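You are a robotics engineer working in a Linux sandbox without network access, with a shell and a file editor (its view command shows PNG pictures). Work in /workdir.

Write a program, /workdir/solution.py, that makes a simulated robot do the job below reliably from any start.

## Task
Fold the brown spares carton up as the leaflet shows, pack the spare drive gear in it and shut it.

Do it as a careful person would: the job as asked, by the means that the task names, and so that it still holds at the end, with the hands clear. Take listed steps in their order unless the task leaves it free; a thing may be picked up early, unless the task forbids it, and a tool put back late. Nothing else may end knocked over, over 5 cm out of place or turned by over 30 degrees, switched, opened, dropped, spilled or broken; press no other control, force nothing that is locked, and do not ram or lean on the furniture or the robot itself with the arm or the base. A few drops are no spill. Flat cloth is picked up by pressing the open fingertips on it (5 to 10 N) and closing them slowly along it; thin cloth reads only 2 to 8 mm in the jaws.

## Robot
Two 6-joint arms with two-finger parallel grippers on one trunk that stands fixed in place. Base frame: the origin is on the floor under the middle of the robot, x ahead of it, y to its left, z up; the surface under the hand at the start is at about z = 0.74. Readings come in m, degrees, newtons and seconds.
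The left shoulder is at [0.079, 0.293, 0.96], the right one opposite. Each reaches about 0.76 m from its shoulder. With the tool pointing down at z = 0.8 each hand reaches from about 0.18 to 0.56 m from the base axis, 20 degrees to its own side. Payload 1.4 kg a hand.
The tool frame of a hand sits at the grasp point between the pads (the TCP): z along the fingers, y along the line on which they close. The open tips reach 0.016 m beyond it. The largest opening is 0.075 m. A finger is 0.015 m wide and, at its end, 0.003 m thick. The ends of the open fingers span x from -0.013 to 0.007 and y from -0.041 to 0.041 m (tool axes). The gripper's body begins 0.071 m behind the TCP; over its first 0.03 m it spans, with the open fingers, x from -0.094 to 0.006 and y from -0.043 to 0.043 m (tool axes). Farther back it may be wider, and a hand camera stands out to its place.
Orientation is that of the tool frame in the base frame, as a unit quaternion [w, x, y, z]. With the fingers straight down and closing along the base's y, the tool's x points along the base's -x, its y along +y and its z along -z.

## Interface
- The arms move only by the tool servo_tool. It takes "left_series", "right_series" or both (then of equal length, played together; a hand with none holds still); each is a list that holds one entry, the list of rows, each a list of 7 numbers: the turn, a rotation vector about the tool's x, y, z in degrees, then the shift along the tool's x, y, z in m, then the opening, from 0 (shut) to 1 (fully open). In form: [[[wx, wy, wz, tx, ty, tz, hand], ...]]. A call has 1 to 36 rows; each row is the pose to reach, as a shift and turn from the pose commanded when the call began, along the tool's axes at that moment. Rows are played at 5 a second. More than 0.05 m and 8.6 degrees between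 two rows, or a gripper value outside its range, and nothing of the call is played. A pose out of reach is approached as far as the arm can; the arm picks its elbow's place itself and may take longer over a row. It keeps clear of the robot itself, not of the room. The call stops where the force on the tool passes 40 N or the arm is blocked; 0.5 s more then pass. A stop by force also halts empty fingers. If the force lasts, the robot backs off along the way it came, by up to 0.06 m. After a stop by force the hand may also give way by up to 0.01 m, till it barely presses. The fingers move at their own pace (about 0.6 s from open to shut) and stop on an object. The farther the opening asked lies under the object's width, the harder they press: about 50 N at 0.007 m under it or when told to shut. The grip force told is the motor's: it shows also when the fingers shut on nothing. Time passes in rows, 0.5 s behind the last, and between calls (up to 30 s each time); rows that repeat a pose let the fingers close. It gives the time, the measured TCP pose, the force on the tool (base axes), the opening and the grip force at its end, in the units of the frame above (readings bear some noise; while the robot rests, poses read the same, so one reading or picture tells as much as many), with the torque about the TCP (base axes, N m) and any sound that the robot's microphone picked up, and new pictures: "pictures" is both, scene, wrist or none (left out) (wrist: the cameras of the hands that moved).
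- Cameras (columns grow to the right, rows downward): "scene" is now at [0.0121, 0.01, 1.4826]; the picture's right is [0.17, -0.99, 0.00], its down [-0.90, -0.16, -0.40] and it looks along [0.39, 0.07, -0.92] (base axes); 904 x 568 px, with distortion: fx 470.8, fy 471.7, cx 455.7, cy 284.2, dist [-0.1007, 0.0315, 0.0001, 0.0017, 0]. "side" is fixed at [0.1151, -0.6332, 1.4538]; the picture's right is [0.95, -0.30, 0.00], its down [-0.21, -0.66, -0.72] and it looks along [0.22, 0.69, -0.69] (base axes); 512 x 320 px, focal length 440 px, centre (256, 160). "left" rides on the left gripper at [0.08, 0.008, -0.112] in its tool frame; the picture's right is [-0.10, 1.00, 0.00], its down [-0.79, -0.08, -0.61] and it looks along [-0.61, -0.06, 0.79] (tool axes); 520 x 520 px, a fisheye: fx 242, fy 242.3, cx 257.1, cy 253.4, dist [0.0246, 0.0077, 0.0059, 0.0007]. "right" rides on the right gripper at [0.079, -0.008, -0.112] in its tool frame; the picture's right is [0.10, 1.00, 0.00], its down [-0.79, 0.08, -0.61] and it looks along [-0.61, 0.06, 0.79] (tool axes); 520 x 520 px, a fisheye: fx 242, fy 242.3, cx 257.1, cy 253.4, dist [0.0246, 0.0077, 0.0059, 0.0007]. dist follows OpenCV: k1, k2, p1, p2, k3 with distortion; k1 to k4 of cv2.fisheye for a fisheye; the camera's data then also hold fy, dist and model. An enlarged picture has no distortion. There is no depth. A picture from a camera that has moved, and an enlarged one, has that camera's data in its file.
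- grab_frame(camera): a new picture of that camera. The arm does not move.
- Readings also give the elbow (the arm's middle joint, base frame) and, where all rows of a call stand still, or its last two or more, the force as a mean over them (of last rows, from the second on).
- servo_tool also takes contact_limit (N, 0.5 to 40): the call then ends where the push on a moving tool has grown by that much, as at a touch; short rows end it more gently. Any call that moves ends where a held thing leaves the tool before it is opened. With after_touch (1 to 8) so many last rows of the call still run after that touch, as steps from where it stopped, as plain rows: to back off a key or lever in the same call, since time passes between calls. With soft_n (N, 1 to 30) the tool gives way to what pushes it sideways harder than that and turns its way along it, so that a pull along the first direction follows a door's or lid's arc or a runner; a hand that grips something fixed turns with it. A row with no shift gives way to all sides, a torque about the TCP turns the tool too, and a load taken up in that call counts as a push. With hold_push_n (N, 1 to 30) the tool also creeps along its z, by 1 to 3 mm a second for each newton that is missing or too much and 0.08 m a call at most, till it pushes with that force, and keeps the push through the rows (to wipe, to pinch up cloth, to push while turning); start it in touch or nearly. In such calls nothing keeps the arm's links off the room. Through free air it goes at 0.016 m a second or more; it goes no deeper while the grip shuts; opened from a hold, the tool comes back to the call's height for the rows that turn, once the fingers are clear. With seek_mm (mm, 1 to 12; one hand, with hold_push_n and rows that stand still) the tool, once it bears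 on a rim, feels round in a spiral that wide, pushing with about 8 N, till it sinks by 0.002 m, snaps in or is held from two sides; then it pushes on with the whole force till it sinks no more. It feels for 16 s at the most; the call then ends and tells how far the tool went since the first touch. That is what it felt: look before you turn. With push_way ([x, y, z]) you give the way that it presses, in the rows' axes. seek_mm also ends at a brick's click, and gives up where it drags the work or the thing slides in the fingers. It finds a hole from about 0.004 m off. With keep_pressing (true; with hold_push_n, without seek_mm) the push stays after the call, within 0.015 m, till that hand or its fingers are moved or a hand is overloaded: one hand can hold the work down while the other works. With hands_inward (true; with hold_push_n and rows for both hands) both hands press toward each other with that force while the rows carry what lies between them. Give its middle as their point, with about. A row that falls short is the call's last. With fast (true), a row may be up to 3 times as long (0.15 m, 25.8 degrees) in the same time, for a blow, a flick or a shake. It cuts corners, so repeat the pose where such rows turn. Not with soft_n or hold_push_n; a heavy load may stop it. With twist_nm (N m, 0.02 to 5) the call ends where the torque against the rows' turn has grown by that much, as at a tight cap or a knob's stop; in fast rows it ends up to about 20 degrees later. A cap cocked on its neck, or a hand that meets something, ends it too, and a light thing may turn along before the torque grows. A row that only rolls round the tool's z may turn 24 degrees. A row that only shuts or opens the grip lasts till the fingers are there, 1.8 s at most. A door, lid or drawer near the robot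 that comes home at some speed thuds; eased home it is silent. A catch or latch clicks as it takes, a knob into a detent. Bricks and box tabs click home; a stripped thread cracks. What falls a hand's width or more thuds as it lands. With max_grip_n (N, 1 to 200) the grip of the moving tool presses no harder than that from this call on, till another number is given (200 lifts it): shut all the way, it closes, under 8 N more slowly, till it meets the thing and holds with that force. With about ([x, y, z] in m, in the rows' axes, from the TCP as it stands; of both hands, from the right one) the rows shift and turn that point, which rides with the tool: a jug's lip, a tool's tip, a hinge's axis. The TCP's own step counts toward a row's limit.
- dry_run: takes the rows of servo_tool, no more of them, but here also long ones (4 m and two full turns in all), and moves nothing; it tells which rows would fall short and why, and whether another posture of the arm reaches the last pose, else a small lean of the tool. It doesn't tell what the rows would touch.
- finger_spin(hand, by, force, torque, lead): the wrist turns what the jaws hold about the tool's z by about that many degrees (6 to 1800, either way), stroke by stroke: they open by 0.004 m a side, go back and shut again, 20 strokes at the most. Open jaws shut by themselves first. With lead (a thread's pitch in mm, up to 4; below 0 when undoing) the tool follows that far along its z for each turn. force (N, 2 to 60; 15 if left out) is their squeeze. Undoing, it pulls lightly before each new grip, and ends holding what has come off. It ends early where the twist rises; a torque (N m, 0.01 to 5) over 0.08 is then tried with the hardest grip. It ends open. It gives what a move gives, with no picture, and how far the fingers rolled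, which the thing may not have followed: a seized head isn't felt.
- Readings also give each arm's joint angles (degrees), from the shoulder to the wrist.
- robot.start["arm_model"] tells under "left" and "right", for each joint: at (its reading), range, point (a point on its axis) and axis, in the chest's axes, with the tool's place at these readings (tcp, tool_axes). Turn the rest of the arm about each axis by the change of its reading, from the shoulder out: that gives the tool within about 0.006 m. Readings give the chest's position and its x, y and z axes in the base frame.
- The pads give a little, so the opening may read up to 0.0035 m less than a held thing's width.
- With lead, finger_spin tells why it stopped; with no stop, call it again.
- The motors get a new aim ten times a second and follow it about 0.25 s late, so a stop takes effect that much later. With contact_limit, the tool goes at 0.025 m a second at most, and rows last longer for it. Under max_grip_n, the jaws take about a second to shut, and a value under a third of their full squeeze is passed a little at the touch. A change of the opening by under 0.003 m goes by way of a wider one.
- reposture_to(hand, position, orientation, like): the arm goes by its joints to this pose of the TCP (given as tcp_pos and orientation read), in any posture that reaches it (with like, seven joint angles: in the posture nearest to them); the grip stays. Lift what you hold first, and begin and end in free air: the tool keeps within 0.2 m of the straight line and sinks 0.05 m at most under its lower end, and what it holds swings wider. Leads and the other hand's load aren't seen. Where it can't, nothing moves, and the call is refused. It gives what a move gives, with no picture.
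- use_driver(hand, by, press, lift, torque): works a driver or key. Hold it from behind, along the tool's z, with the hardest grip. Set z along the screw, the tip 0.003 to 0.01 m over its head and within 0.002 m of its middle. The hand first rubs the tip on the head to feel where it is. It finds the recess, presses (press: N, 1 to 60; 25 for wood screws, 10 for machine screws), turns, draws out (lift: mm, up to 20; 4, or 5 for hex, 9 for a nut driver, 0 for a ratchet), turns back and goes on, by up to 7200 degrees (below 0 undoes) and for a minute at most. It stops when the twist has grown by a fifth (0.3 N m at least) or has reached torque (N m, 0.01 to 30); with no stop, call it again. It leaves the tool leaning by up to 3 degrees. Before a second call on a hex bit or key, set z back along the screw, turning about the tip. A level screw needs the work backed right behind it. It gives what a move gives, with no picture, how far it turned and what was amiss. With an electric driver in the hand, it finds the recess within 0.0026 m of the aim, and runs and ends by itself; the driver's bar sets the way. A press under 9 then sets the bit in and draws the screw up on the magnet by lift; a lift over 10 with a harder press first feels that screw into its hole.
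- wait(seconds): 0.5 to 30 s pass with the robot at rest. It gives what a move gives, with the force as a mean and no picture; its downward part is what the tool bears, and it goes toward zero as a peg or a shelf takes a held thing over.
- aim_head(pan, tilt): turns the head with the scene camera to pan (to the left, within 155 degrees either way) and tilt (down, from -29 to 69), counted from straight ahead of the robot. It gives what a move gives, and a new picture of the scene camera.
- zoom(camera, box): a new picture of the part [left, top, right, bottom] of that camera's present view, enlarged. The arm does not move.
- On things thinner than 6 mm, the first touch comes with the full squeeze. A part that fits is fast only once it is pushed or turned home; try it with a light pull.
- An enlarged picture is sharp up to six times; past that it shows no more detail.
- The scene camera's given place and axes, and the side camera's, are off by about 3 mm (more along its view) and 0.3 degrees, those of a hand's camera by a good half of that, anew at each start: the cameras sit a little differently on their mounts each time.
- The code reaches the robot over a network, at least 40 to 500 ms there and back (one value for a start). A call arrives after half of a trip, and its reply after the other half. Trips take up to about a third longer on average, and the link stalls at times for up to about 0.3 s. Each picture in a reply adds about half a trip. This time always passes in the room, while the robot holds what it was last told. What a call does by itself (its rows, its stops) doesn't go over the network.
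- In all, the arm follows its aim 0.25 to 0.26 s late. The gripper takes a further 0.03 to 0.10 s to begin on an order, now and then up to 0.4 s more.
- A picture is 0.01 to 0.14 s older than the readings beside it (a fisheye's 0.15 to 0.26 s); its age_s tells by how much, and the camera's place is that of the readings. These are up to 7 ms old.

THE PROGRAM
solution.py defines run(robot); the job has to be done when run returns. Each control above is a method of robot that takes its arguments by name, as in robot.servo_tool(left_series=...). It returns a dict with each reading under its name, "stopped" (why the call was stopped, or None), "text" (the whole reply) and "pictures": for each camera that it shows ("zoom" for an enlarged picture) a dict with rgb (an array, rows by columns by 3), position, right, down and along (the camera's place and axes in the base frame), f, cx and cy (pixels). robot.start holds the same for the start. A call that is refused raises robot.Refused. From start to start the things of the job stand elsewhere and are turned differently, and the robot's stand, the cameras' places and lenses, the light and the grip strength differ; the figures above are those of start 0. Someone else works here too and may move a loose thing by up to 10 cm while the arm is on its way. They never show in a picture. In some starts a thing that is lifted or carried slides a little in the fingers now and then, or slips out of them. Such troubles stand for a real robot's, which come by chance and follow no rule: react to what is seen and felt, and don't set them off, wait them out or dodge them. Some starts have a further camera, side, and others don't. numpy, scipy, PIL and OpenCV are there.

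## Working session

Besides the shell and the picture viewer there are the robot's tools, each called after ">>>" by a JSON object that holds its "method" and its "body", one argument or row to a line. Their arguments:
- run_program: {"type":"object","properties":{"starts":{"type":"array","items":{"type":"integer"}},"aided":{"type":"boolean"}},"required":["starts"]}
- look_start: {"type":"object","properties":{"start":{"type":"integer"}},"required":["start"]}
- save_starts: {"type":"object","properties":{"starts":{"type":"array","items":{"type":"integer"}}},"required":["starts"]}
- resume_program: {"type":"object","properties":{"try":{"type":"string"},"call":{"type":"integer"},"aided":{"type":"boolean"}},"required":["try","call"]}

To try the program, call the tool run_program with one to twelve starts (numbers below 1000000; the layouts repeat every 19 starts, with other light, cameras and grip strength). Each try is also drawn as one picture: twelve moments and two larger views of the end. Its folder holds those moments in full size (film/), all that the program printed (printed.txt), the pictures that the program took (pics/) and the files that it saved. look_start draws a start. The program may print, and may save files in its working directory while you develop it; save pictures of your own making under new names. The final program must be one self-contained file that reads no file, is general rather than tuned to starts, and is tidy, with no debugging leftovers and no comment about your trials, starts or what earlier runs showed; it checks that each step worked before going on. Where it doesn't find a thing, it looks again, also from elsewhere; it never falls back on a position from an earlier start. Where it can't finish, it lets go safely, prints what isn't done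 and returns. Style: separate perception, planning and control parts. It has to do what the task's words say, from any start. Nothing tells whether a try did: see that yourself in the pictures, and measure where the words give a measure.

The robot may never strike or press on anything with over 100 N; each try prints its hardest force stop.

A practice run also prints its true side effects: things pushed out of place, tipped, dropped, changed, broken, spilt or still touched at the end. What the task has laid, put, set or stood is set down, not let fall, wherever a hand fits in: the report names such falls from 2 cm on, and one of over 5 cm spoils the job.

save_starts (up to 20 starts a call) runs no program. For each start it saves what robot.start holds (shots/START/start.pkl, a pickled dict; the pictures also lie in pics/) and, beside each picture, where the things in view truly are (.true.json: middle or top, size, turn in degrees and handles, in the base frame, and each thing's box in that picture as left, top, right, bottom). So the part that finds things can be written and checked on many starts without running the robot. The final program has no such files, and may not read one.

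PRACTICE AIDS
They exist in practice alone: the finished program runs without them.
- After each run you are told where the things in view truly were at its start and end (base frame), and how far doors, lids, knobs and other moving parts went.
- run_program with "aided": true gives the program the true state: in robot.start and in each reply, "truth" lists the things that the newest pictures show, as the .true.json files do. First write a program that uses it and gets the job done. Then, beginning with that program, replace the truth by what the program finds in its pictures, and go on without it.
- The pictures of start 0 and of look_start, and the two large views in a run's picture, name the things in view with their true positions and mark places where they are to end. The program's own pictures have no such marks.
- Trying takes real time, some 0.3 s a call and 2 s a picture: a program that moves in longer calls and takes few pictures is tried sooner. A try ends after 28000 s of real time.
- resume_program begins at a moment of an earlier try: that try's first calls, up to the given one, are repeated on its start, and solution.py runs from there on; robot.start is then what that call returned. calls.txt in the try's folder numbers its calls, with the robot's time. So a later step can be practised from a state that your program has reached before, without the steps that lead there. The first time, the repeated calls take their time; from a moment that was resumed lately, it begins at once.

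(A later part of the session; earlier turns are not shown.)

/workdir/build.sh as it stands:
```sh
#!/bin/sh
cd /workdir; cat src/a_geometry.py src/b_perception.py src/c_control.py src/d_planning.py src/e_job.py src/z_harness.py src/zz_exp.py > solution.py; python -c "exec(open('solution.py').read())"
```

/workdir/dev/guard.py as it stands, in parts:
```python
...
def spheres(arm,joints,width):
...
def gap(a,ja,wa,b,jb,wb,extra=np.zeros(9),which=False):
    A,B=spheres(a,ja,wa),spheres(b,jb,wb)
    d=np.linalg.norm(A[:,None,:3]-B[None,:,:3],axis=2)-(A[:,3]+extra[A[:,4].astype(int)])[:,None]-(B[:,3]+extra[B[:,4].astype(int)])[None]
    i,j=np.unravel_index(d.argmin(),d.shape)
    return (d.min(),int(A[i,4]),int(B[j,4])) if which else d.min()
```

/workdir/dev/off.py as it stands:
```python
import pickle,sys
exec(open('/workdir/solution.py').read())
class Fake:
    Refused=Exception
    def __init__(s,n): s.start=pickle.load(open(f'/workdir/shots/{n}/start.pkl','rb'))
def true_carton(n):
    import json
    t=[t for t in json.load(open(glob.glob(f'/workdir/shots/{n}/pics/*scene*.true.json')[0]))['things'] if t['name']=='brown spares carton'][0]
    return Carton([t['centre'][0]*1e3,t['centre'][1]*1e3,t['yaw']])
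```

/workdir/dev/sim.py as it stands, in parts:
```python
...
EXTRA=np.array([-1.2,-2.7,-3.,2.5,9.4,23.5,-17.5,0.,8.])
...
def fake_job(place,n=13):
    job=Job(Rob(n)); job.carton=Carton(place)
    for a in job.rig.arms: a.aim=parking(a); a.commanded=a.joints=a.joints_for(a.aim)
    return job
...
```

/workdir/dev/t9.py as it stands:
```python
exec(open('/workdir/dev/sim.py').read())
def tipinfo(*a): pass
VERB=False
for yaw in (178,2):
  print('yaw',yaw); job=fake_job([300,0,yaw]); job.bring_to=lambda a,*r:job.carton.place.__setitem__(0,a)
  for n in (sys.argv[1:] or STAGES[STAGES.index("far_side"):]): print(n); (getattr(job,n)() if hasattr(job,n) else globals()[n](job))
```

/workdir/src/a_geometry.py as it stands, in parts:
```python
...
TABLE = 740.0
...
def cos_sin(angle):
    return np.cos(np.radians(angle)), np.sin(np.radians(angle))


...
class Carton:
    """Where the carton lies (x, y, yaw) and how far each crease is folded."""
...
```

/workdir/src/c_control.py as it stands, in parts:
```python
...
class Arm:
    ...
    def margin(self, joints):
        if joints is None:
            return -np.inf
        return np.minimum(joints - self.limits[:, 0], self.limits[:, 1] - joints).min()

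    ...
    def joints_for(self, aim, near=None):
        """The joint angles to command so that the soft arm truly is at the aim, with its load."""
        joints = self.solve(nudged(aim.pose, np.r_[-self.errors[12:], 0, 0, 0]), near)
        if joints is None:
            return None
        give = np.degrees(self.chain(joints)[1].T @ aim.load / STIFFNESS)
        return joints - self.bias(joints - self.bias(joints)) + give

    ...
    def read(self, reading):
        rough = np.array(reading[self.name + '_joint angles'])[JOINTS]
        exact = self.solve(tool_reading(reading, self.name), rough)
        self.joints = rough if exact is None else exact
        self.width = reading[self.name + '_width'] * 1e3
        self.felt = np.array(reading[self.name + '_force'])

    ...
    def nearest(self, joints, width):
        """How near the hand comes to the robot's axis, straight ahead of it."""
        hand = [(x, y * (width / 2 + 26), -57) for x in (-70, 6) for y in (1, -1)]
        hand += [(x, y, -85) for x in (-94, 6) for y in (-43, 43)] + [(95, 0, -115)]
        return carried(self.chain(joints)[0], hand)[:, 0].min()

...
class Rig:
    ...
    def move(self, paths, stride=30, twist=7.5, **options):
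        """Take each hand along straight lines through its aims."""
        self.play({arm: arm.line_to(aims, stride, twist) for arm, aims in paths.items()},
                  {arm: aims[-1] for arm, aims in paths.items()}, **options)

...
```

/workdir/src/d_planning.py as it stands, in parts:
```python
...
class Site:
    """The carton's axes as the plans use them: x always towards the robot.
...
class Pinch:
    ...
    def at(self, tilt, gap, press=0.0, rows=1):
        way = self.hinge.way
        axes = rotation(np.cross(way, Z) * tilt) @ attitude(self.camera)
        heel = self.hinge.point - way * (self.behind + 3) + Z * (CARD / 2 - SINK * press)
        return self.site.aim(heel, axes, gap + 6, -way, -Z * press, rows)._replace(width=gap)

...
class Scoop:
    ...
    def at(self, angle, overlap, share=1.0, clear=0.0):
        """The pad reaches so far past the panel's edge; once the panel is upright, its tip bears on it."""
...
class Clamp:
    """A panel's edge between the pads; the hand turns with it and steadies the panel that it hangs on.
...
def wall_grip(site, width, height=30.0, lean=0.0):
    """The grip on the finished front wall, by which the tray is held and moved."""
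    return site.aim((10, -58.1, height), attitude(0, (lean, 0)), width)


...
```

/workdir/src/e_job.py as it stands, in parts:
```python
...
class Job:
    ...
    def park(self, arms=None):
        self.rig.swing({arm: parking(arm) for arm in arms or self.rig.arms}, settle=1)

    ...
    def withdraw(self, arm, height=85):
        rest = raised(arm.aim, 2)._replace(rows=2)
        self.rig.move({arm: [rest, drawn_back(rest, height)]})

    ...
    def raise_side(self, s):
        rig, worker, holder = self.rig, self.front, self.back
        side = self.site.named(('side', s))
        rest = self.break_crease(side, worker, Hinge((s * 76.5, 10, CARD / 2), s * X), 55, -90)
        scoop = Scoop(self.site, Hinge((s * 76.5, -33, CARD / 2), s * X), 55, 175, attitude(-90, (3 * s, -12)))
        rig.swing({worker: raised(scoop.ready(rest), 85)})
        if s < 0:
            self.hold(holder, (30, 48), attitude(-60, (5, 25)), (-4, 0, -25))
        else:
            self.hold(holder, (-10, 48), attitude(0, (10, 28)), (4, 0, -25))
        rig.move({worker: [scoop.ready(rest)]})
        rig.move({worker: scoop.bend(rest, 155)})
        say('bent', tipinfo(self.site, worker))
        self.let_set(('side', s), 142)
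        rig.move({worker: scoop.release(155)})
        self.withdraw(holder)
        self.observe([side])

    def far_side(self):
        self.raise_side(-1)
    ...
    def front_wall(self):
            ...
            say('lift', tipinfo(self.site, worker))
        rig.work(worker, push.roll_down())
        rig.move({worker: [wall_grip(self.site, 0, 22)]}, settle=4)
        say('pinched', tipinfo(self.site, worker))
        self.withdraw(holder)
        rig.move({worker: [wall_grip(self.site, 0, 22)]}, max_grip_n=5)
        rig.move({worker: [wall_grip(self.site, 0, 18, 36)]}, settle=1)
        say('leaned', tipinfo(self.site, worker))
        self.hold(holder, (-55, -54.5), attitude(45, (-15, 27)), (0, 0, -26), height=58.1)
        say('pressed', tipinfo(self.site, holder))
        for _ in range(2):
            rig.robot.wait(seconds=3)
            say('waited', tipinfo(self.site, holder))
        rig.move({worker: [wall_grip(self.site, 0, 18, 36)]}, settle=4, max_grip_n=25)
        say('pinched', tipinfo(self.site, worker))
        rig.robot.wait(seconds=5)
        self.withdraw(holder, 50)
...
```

```bash
cd /workdir; sed -n 8,32p runs/043_start8/printed.txt | cut -c1-200
```

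```text
[187]   work tip [ 14.7 -80.3  60.6] off [-0.5  4.4  3.2] F [ 2.8 -3.8  9.5] w 60.1 | FW=85 IW=86
[188]   work tip [  4.5 -74.2  45.2] off [-0.7  0.7 -0.6] F [ 1.7 -2.   3.9] w 47.9 | LS=85 RS=85 FW=86 IW=108
[189]   work tip [ 14.6 -67.8  35.2] off [-0.4  0.3 -0.7] F [0.5 0.4 3.8] w 36.4 | LFE=90 RFE=90 FW=90 WT=10 IW=122
[190]   work tip [  5.2 -35.   31.2] off [ 0.2 -1.   3.3] F [-0.3 -0.3 12. ] w 28.1 | LS=86 RS=86 WT=18 IW=125
[191]   work tip [  5.6 -41.5  27.4] off [ 0.5 -1.   5.4] F [-1.9 -1.6 14.3] w 21.2 | WT=31
[192]   work tip [  5.9 -47.5  25. ] off [ 0.8 -1.2  6.1] F [-0.3 -1.5 12.5] w 14.8 | LS=87 RS=87 WT=44 IW=124
[193]   work tip [  5.8 -52.9  23.4] off [ 0.7 -2.   5.5] F [ 1.  -3.5 14.2] w 9.0 | FW=91 WT=55 IW=123
[194] pinched tip [  5.4 -53.3  24. ] off [ 0.3 -1.2  2. ] F [-3.8  1.5  4.6] w 8.3 | LS=88 RS=88 FW=90 WT=58 IW=122 @=(341, 9, 741, 181, 0)
  NOTE 197 None ['left hand out of reach, approached as far as the arm can: row 2 (row 2: the arm would meet the other arm; short by 0.001 m and 4.0 degrees)']
[197] FAILED Trouble('a move was cut short') ['run:1472', 'front_wall:1317', 'move:679', 'play:1458', 'play:671'] | LFE=90 RFE=90 LBE=85 RBE=86 LS=88 RS=88 FW=90 WT=59 IW=120 @=(339, 7, 742, 180, 0)
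```

```bash
cd /workdir && python - <<'E'
s=open('src/e_job.py').read()
s=s.replace("""        self.withdraw(holder)
        rig.move({worker: [wall_grip(self.site, 0, 22)]}, max_grip_n=5)
""","""        self.withdraw(holder)
        self.park([holder])
        rig.move({worker: [wall_grip(self.site, 0, 22)]}, max_grip_n=5)
""").replace(", 36)",", 32)").replace("(-55, -54.5)","(-58, -54.5)")
open('src/e_job.py','w').write(s)
E
sed -i 's/job=fake_job(\[300,0,yaw\])/job=fake_job([335 if sys.argv[1:] else 300,0,yaw])/' dev/t9.py
./build.sh; python dev/t9.py front_wall | tail -12
```

```text
!! work:686 rows 2 gap 18(5, 6) body 228 far 394 margin 47 l4
!! work:686 rows 2 gap 20(5, 6) body 228 far 394 margin 47 l4
!! withdraw:1210 rows 5 gap 18(5, 5) body 235 far 384 margin 51 r3
yaw 2
front_wall
!! front_wall:1310 rows 8 gap 16(5, 1) body 227 far 385 margin 36 r4
!! front_wall:1310 rows 12 gap 14(1, 0) body 227 far 382 margin 37 r4
!! work:686 rows 2 gap 16(1, 0) body 228 far 385 margin 40 r4
!! work:686 rows 2 gap 20(5, 5) body 228 far 390 margin 43 r4
!! work:686 rows 2 gap 19(5, 5) body 228 far 392 margin 45 r4
!! work:686 rows 2 gap 19(5, 5) body 228 far 394 margin 46 r4
!! withdraw:1210 rows 5 gap 18(5, 5) body 235 far 384 margin 51 l3
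```

>>> {"method": "resume_program", "body": {
  "try": "040_start8",
  "call": 176,
  "aided": true
}}

```text
start 8: the program ran to its end; ended at 732 s after 92 calls; force stops 0; side effects: spares carton front is still touched; spares carton inner is still touched; picture: runs/044_start8/film.png
truly, at the start (base frame, m): brown spares carton middle [0.36, -0.005, 0.741], turned -156.0 degrees; spare drive gear middle [0.487, 0.202, 0.759], turned -17.0 degrees; brown spares carton inside top [0.361, -0.007, 0.743], turned -156.0 degrees; brown spares carton right back ear middle [0.3, -0.127, 0.741], turned to 0.0 degrees (shut 90.0, open 0.0); brown spares carton back wall middle [0.396, -0.087, 0.741], turned to -0.0 degrees (shut 90.0, open 0.0); brown spares carton right side middle [0.265, -0.047, 0.741], turned to -0.0 degrees (shut 90.0, open 0.0); brown spares carton right lid wing middle [0.346, -0.203, 0.741], turned to 0.0 degrees (shut 90.0, open 0.0); brown spares carton lid middle [0.43, -0.164, 0.741], turned to -0.0 degrees (shut 90.0, open 0.0); brown spares carton right front ear middle [0.23, 0.034, 0.741], turned to -0.0 degrees (shut 90.0, open 0.0); brown spares carton front wall middle [0.324, 0.077, 0.741], turned to -0.0 degrees (shut 90.0, open 0.0); brown spares carton left back ear middle [0.491, -0.044, 0.741], turned to 0.0 degrees (shut 90.0, open 0.0); brown spares carton left side middle [0.456, 0.037, 0.741], turned to -0.0 degrees (shut 90.0, open 0.0); brown spares carton wall top middle [0.312, 0.105, 0.741], turned to -0.0 degrees (shut 90.0, open 0.0); brown spares carton left lid wing middle [0.515, -0.13, 0.741], turned to 0.0 degrees (shut 90.0, open 0.0); brown spares carton lid flap middle [0.461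, -0.236, 0.741], turned to -0.0 degrees (shut 90.0, open 0.0); brown spares carton inner wall middle [0.3, 0.133, 0.741], turned to -0.0 degrees (shut 90.0, open 0.0)
truly, at the end (base frame, m): brown spares carton middle [0.37, 0.049, 0.741], turned -167.0 degrees; spare drive gear middle [0.487, 0.202, 0.759], turned -17.0 degrees; brown spares carton inside top [0.371, 0.047, 0.743], turned -167.0 degrees; brown spares carton wall top middle [0.357, 0.105, 0.797], turned to 78.0 degrees (shut 90.0, open 0.0); brown spares carton inner wall middle [0.358, 0.102, 0.771], turned to 102.4 degrees (shut 90.0, open 0.0); brown spares carton front wall middle [0.356, 0.109, 0.769], turned to 90.3 degrees (shut 90.0, open 0.0); brown spares carton right front ear middle [0.311, 0.095, 0.77], turned to 89.8 degrees (shut 90.0, open 0.0); brown spares carton left front ear middle [0.404, 0.116, 0.77], turned to 89.8 degrees (shut 90.0, open 0.0); brown spares carton right side middle [0.295, 0.031, 0.769], turned to 88.7 degrees (shut 90.0, open 0.0); brown spares carton left side middle [0.445, 0.066, 0.769], turned to 88.7 degrees (shut 90.0, open 0.0); brown spares carton right back ear middle [0.337, -0.021, 0.77], turned to 86.0 degrees (shut 90.0, open 0.0); brown spares carton left back ear middle [0.431, 0.001, 0.77], turned to 85.7 degrees (shut 90.0, open 0.0); brown spares carton back wall middle [0.389, -0.032, 0.76], turned to 41.4 degrees (shut 90.0, open 0.0); brown spares carton lid flap middle [0.418, -0.155, 0.863], turned to -3.3 degrees (shut 90.0, open 0.0); brown spares carton right lid wing middle [0.319, -0.106, 0.827], turned to 50.8 degrees (shut 90.0, open 0.0); brown spares carton lid middle [0.404, -0.094, 0.814], turned to -2.2 degrees (shut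 90.0, open 0.0)
truly, parts that move: brown spares carton right back ear turns from 90 (shut) to 0 (open) degrees: 0 at the start, 0 to 90 on the way, 86 at the end; brown spares carton back wall turns from 90 (shut) to 0 (open) degrees: -0 at the start, -0.5 to 90.4 on the way, 41.4 at the end; brown spares carton right side turns from 90 (shut) to 0 (open) degrees: -0 at the start, -0 to 88.9 on the way, 88.7 at the end; brown spares carton right lid wing turns from 90 (shut) to 0 (open) degrees: 0 at the start, 0 to 88.4 on the way, 50.8 at the end; brown spares carton lid turns from 90 (shut) to 0 (open) degrees: -0 at the start, -8.9 to 15.5 on the way, -2.2 at the end; brown spares carton right front ear turns from 90 (shut) to 0 (open) degrees: -0 at the start, -0 to 90.7 on the way, 89.8 at the end; brown spares carton front wall turns from 90 (shut) to 0 (open) degrees: -0 at the start, -0 to 90.6 on the way, 90.3 at the end; brown spares carton left back ear turns from 90 (shut) to 0 (open) degrees: 0 at the start, 0 to 90 on the way, 85.7 at the end
 @=(337, 8, 741, 180, 0)
   touch right 0.1 6.4
[224] shut 52.900000000000006 50.0727122524094 | @=(337, 5, 742, 180, 0)
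[225] tilted 42.8 | FL=14 @=(337, 7, 742, 180, 0)
[228] seen [331.    2.9 179.4] {'flap': 12} | @=(335, 10, 742, 180, 0)
   touch right 0.3 5.8
[233] shut 46.1 49.7495048426574 | @=(335, 5, 742, 180, 0)
[234] tilted 43.9 | FL=51
[237] seen [329.    3.  179.3] {'flap': 28} | FL=26 @=(333, 10, 742, 180, 0)
  cpu 0.7
[238] CHECKPOINT after crease_flap call 238 | LFE=90 RFE=90 LBE=85 RBE=85 LS=89 RS=89 FW=90 WT=79 IW=100 FL=26 @=(333, 10, 742, 180, 0)
[242] tray tip [  4.9 -50.6  30.6] off [-0.2  1.2  2.6] F [-0.4  0.3  4.1] w 8.6 | IW=102 @=(333, 8, 741, 180, 0)
[244] lift tip [  6.  238.2  88.8] off [1.  0.1 1.6] F [-1.9  3.3 -2.4] w 0.0 | LID=11 FL=34 @=(333, 8, 742, 180, 0)
[245] lift tip [ 15.2 184.7 151.9] off [ 0.3 -0.2  0.7] F [-0.6  2.7 -1. ] w 0.0 | LID=14 @=(333, 9, 742, 180, 0)
[246] lift tip [ 14.  110.5 188.1] off [-0.9  0.   0.4] F [-0.1  0.8  0.2] w 0.0 | LBE=87 RBE=87 BW=61 LID=13 FL=35 @=(333, 9, 741, 180, 0)
[247] lift tip [ 13.5   6.5 184.8] off [-1.4 -2.   2. ] F [1.7 1.7 0.5] w 0.0 | LBE=90 RBE=90 BW=90 LID=15 FL=37
[249] let go | LBE=86 RBE=86 BW=45 LID=4 FL=27
  cpu 0.2
[250] CHECKPOINT after back_wall call 250 | LFE=90 RFE=90 LBE=86 RBE=86 LS=89 RS=89 FW=90 WT=79 IW=102 BW=45 LID=4 FL=27 @=(333, 9, 741, 180, 0)
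[254] seen [342.4  38.2 162.6] {'back wall': 45, 'lid': 3} | WT=78 BW=44 @=(349, 45, 742, 163, 0)
[256] clamped tip [-111.8  153.1   94.3] off [-0.3  0.4  0.4] F [ 0.6  0.2 -0.6] w 2.2 | BW=45 LID=2 @=(349, 46, 742, 163, 0)
[257] turned tip [-40.2 152.8  98.7] off [ 3.5  8.5 -5.2] F [-0.9  3.6  1.1] w 3.6 | BW=37 LID=6 FL=4 LW=149 @=(348, 47, 741, 162, 0)
[259] let go | BW=42 LID=4 FL=14 LW=88 @=(349, 47, 741, 163, 0)
[263] seen [364.2  35.1 191. ] {'back wall': 50, 'lid': -11, ('wing', -1): 86} | @=(369, 44, 741, 192, 0)
[265] clamped tip [113.2 160.9  85.7] off [ 1.   3.1 -0.6] F [ 1.2 -0.7  0.1] w 2.9 | BW=43 LID=-3 FL=16 RW=1 @=(369, 44, 742, 192, 0)
[266] turned tip [ 75.5 143.6 109.9] off [ 0.4  4.6 -4.7] F [ 3.8 -0.5 -0.4] w 2.5 | BW=44 LID=-9 FL=-13 RW=88 @=(370, 48, 742, 192, 0)
[268] let go | BW=41 LID=-2 FL=-3 RW=51 @=(370, 49, 741, 193, 0)
[268] FAILED Trouble('the right hand cannot reach where it is needed') ['run:1473', 'wings:1383', 'turn_panel:1269', 'swing:693', 'swing_to:555'] | LFE=90 RFE=90 LBE=86 RBE=86 LS=89 RS=89 FW=90 WT=78 IW=102 BW=41 LID=-2 FL=-3 LW=88 RW=51 @=(370, 49, 741, 193, 0)
```

```bash
cd /workdir; sed -n 14,36p runs/044_start8/printed.txt | cut -c1-200; grep -a -i "click\|sound" runs/044_start8/calls.txt | head; sed -n 195,206p runs/044_start8/calls.txt | cut -c1-200
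```

```text
[193]   work tip [  5.6 -52.9  22.7] off [ 0.6 -2.   4.8] F [-5.1 -0.4 10.6] w 9.0 | FW=91 WT=55 IW=123
[194] pinched tip [  5.1 -53.6  23.2] off [ 0.1 -1.5  1.3] F [-0.8  0.1  2.8] w 8.3 | LS=88 RS=88 FW=90 WT=57 IW=122
[198] leaned tip [ 11.2 -51.7  18.2] off [ 1.  -0.1  0.2] F [-1.3  0.7  0. ] w 9.0 | WT=60 IW=120 @=(341, 6, 742, 180, 0)
  NOTE 200 None ['heard: click, click']
[200] pressed tip [-68.2 -51.3  52.9] off [-8.3  1.9 -2.2] F [-1.6  0.7 26.9] w 0.0 | LS=89 RS=89 WT=80 IW=100 @=(340, 5, 742, 180, 0)
[201] waited tip [-68.2 -51.3  52.9] off [-8.3  1.9 -2.2] F [-1.6  0.7 26.9] w 0.0 |
[202] waited tip [-68.2 -51.3  52.9] off [-8.3  1.9 -2.2] F [-1.6  0.7 26.9] w 0.0 |
[203] pinched tip [ 11.2 -64.3  17.9] off [ 1.2  0.3 -0.1] F [-2.   2.6 -0.3] w 9.0 |
[205] unpressed tip [ 11.1 -64.9  18. ] off [ 1.1 -0.3  0. ] F [-0.4 -0.  -1.3] w 9.0 |
[206] opened | WT=79
[209] seen [334.8  -2.6 179.5] {} |
  cpu 0.6
[210] CHECKPOINT after front_wall call 210 | LFE=90 RFE=90 LBE=85 RBE=86 LS=89 RS=89 FW=90 WT=79 IW=100 @=(340, 5, 742, 180, 0)
   touch right -0.7 5.9
[215] shut 49.0 50.7 | @=(339, 1, 742, 180, 0)
[216] tilted 40.0 | RBE=85 FL=13 @=(339, 3, 742, 180, 0)
[219] seen [332.1   1.1 179.4] {'flap': 10} | @=(337, 8, 741, 180, 0)
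   touch right 0.1 6.4
[224] shut 52.900000000000006 50.0727122524094 | @=(337, 5, 742, 180, 0)
[225] tilted 42.8 | FL=14 @=(337, 7, 742, 180, 0)
[228] seen [331.    2.9 179.4] {'flap': 12} | @=(335, 10, 742, 180, 0)
   touch right 0.3 5.8
[233] shut 46.1 49.7495048426574 | @=(335, 5, 742, 180, 0)
195 537.4 s servo_tool
196 540.8 s servo_tool
197 541.8 s servo_tool
198 543.8 s servo_tool
199 547.9 s servo_tool
200 550.5 s servo_tool
201 554.3 s wait
202 558.0 s wait
203 559.8 s servo_tool
204 565.6 s wait
205 567.1 s servo_tool
206 568.7 s servo_tool
```

View /workdir/runs/044_start8/film.png

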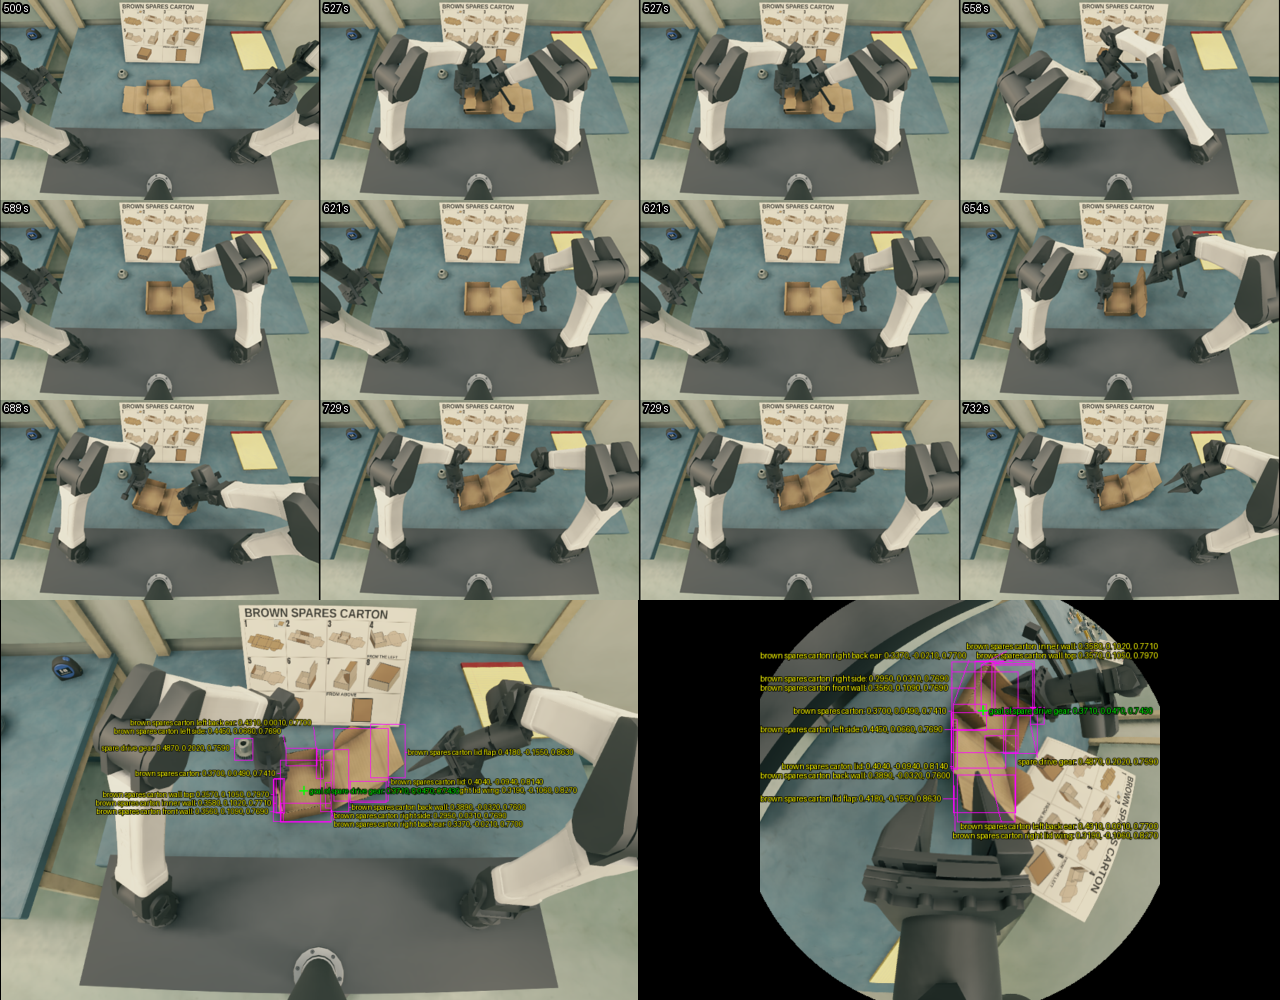

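```bash
cd /workdir && cat > dev/t19.py <<'E'
exec(open('/workdir/dev/sim.py').read())
job=fake_job([340,0,180]); W,H=job.back,job.front
def ev(place,s,outward,a0,a1,away,tilt,states=((40,-4),(44,3),(50,6))):
    c=Carton(place); site=Site(c); jh=H.joints_for(wall_grip(site,9,28)); m=(H.margin(jh),'H'); body=H.nearest(jh,9) if jh is not None else 0; far=0; g=999
    if jh is None: return None
    for bw,lid in states:
        cos,sin=cos_sin(tilt)
        cl=Clamp(site,('wing',s),{'back wall':bw,'lid':lid},(s*107,192),(s*sin,cos),(s if outward else -s,0))
        rest=.63*a1-5; j=None
        for a in [cl.at(a0,50,away),cl.at(a0,50)]+[cl.at(t,3) for t in np.linspace(a0,a1,4)[1:]]+[cl.at(rest,30,away)]:
            j=W.joints_for(a,j)
            if j is None: return None
            mm=np.minimum(j-W.limits[:,0],W.limits[:,1]-j); mm[2]=min(mm[2],j[2]-20); m=min(m,(mm.min(),int(mm.argmin()+1)))
            S=spheres(W,j,a.width); S=S[S[:,4]<5]; body=min(body,(S[:,0]-S[:,3]).min()); far=max(far,(S[:,0]+S[:,3]-np.maximum(S[:,2]-TABLE,0)*.25).max())
            g=min(g,gap(W,j,a.width,H,jh,9,EXTRA))
    S=spheres(H,jh,9); S=S[S[:,4]<5]; far=max(far,(S[:,0]+S[:,3]-np.maximum(S[:,2]-TABLE,0)*.25).max())
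    return round(min(m[0],body-165,465-far+10,g-10)),round(m[0]),m[1],round(body),round(far),round(g)
print('now',ev((365,40,192),1,True,0,90,100,15),ev((365,40,192),1,False,51,152,100,10),ev((345,40,162),-1,False,0,152,100,10))
for tag,s,o,a0,a1 in (('single',1,False,0,152),('second',1,False,51,152),('first',1,True,0,90),('far',-1,False,0,152)):
  R=[]
  for turn in (-45,-30,-15,0,15,30):
    for ahead in (320,345,370):
      for aside in (20,70):
        for tilt in (0,15):
          r=ev((ahead,aside,180+turn),s,o,a0,a1,95,tilt,((40,-4),(50,6)))
          if r: R.append((r,turn,ahead,aside,tilt))
  print(tag); [print('  ',r) for r in sorted(R,key=lambda r:-r[0][0])[:4]]
E
time python dev/t19.py
```

```text
now (-5, 16, 6, 160, 410, 104) (-25, -25, 6, 200, 440, 83) (12, 12, 3, 205, 455, 70)
single
   ((-42, -42, 6, 225, 485, 62), 30, 345, 20, 15)
   ((-42, -42, 6, 250, 510, 63), 30, 370, 20, 15)
   ((-43, -43, 6, 200, 460, 60), 30, 320, 20, 15)
   ((-45, -45, 6, 250, 496, 97), 30, 370, 70, 0)
second
   ((-1, -1, 6, 164, 399, 110), 0, 345, 70, 0)
   ((-2, -2, 6, 189, 424, 110), 0, 370, 70, 0)
   ((-7, 7, 6, 158, 424, 70), 0, 370, 20, 15)
   ((-7, 20, 3, 158, 424, 67), 0, 370, 70, 15)
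first
   ((20, 20, 6, 200, 388, 137), 15, 345, 70, 0)
   ((20, 20, 4, 196, 398, 106), 30, 320, 70, 15)
   ((19, 19, 4, 225, 413, 137), 15, 370, 70, 0)
   ((17, 24, 6, 182, 413, 105), 15, 370, 20, 15)
far
   ((19, 19, 6, 229, 445, 92), -15, 345, 70, 0)
   ((14, 14, 3, 204, 420, 91), -15, 320, 70, 0)
   ((12, 12, 3, 184, 451, 58), -15, 320, 70, 15)
   ((11, 11, 3, 195, 456, 96), -30, 370, 70, 0)
real	0m8.563s
user	0m8.601s
sys	0m0.060s
```

```bash
cd /workdir && python - <<'E'
s=open('dev/t19.py').read()
s=s[:s.index("print('now'")]+"""
for tag,s,o,a0,a1 in (('single',1,False,0,152),('far',-1,False,0,152)):
 for lid in (15,30,45):
  R=[]
  for turn in (-60,-45,-30,-15):
    for ahead in (290,320,350):
      for aside in (0,50,100):
        for tilt in (0,15):
          r=ev((ahead,aside,180+turn),s,o,a0,a1,50,tilt,((42,lid-4),(48,lid+4)))
          if r: R.append((r,turn,ahead,aside,tilt))
  print(tag,lid); [print('  ',r) for r in sorted(R,key=lambda r:-r[0][0])[:3]]
"""
open('dev/t20.py','w').write(s)
E
time python dev/t20.py
```

```text
single 15
   ((-79, 0, 6, 86, 423, 59), -15, 350, 0, 0)
   ((-79, 10, 3, 86, 423, 58), -15, 350, 50, 0)
   ((-79, 18, 3, 86, 423, 47), -15, 350, 100, 0)
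single 30
   ((-66, 10, 6, 99, 423, -17), -15, 350, 0, 0)
   ((-66, 18, 6, 99, 423, -24), -15, 350, 50, 0)
   ((-66, 23, 6, 99, 423, -34), -15, 350, 100, 0)
single 45
   ((-62, 12, 4, 113, 423, -52), -15, 350, 0, 0)
   ((-70, 5, 4, 113, 423, -60), -15, 350, 50, 0)
   ((-74, -7, 4, 91, 443, -64), -45, 350, 50, 0)
far 15
   ((34, 34, 3, 204, 436, 56), -30, 350, 100, 0)
   ((28, 28, 6, 215, 425, 55), -15, 320, 100, 0)
   ((27, 27, 3, 204, 436, 58), -30, 350, 50, 0)
far 30
   ((-13, 19, 4, 257, 465, -3), -15, 350, 50, 0)
   ((-13, 12, 4, 257, 465, -3), -15, 350, 100, 0)
   ((-14, 22, 4, 227, 435, -4), -15, 320, 50, 0)
far 45
   ((-59, 3, 4, 250, 454, -49), -30, 350, 0, 0)
   ((-60, 8, 4, 220, 424, -50), -30, 320, 0, 0)
   ((-60, 0, 4, 220, 424, -50), -30, 320, 50, 0)
real	0m12.986s
user	0m13.108s
sys	0m0.024s
```

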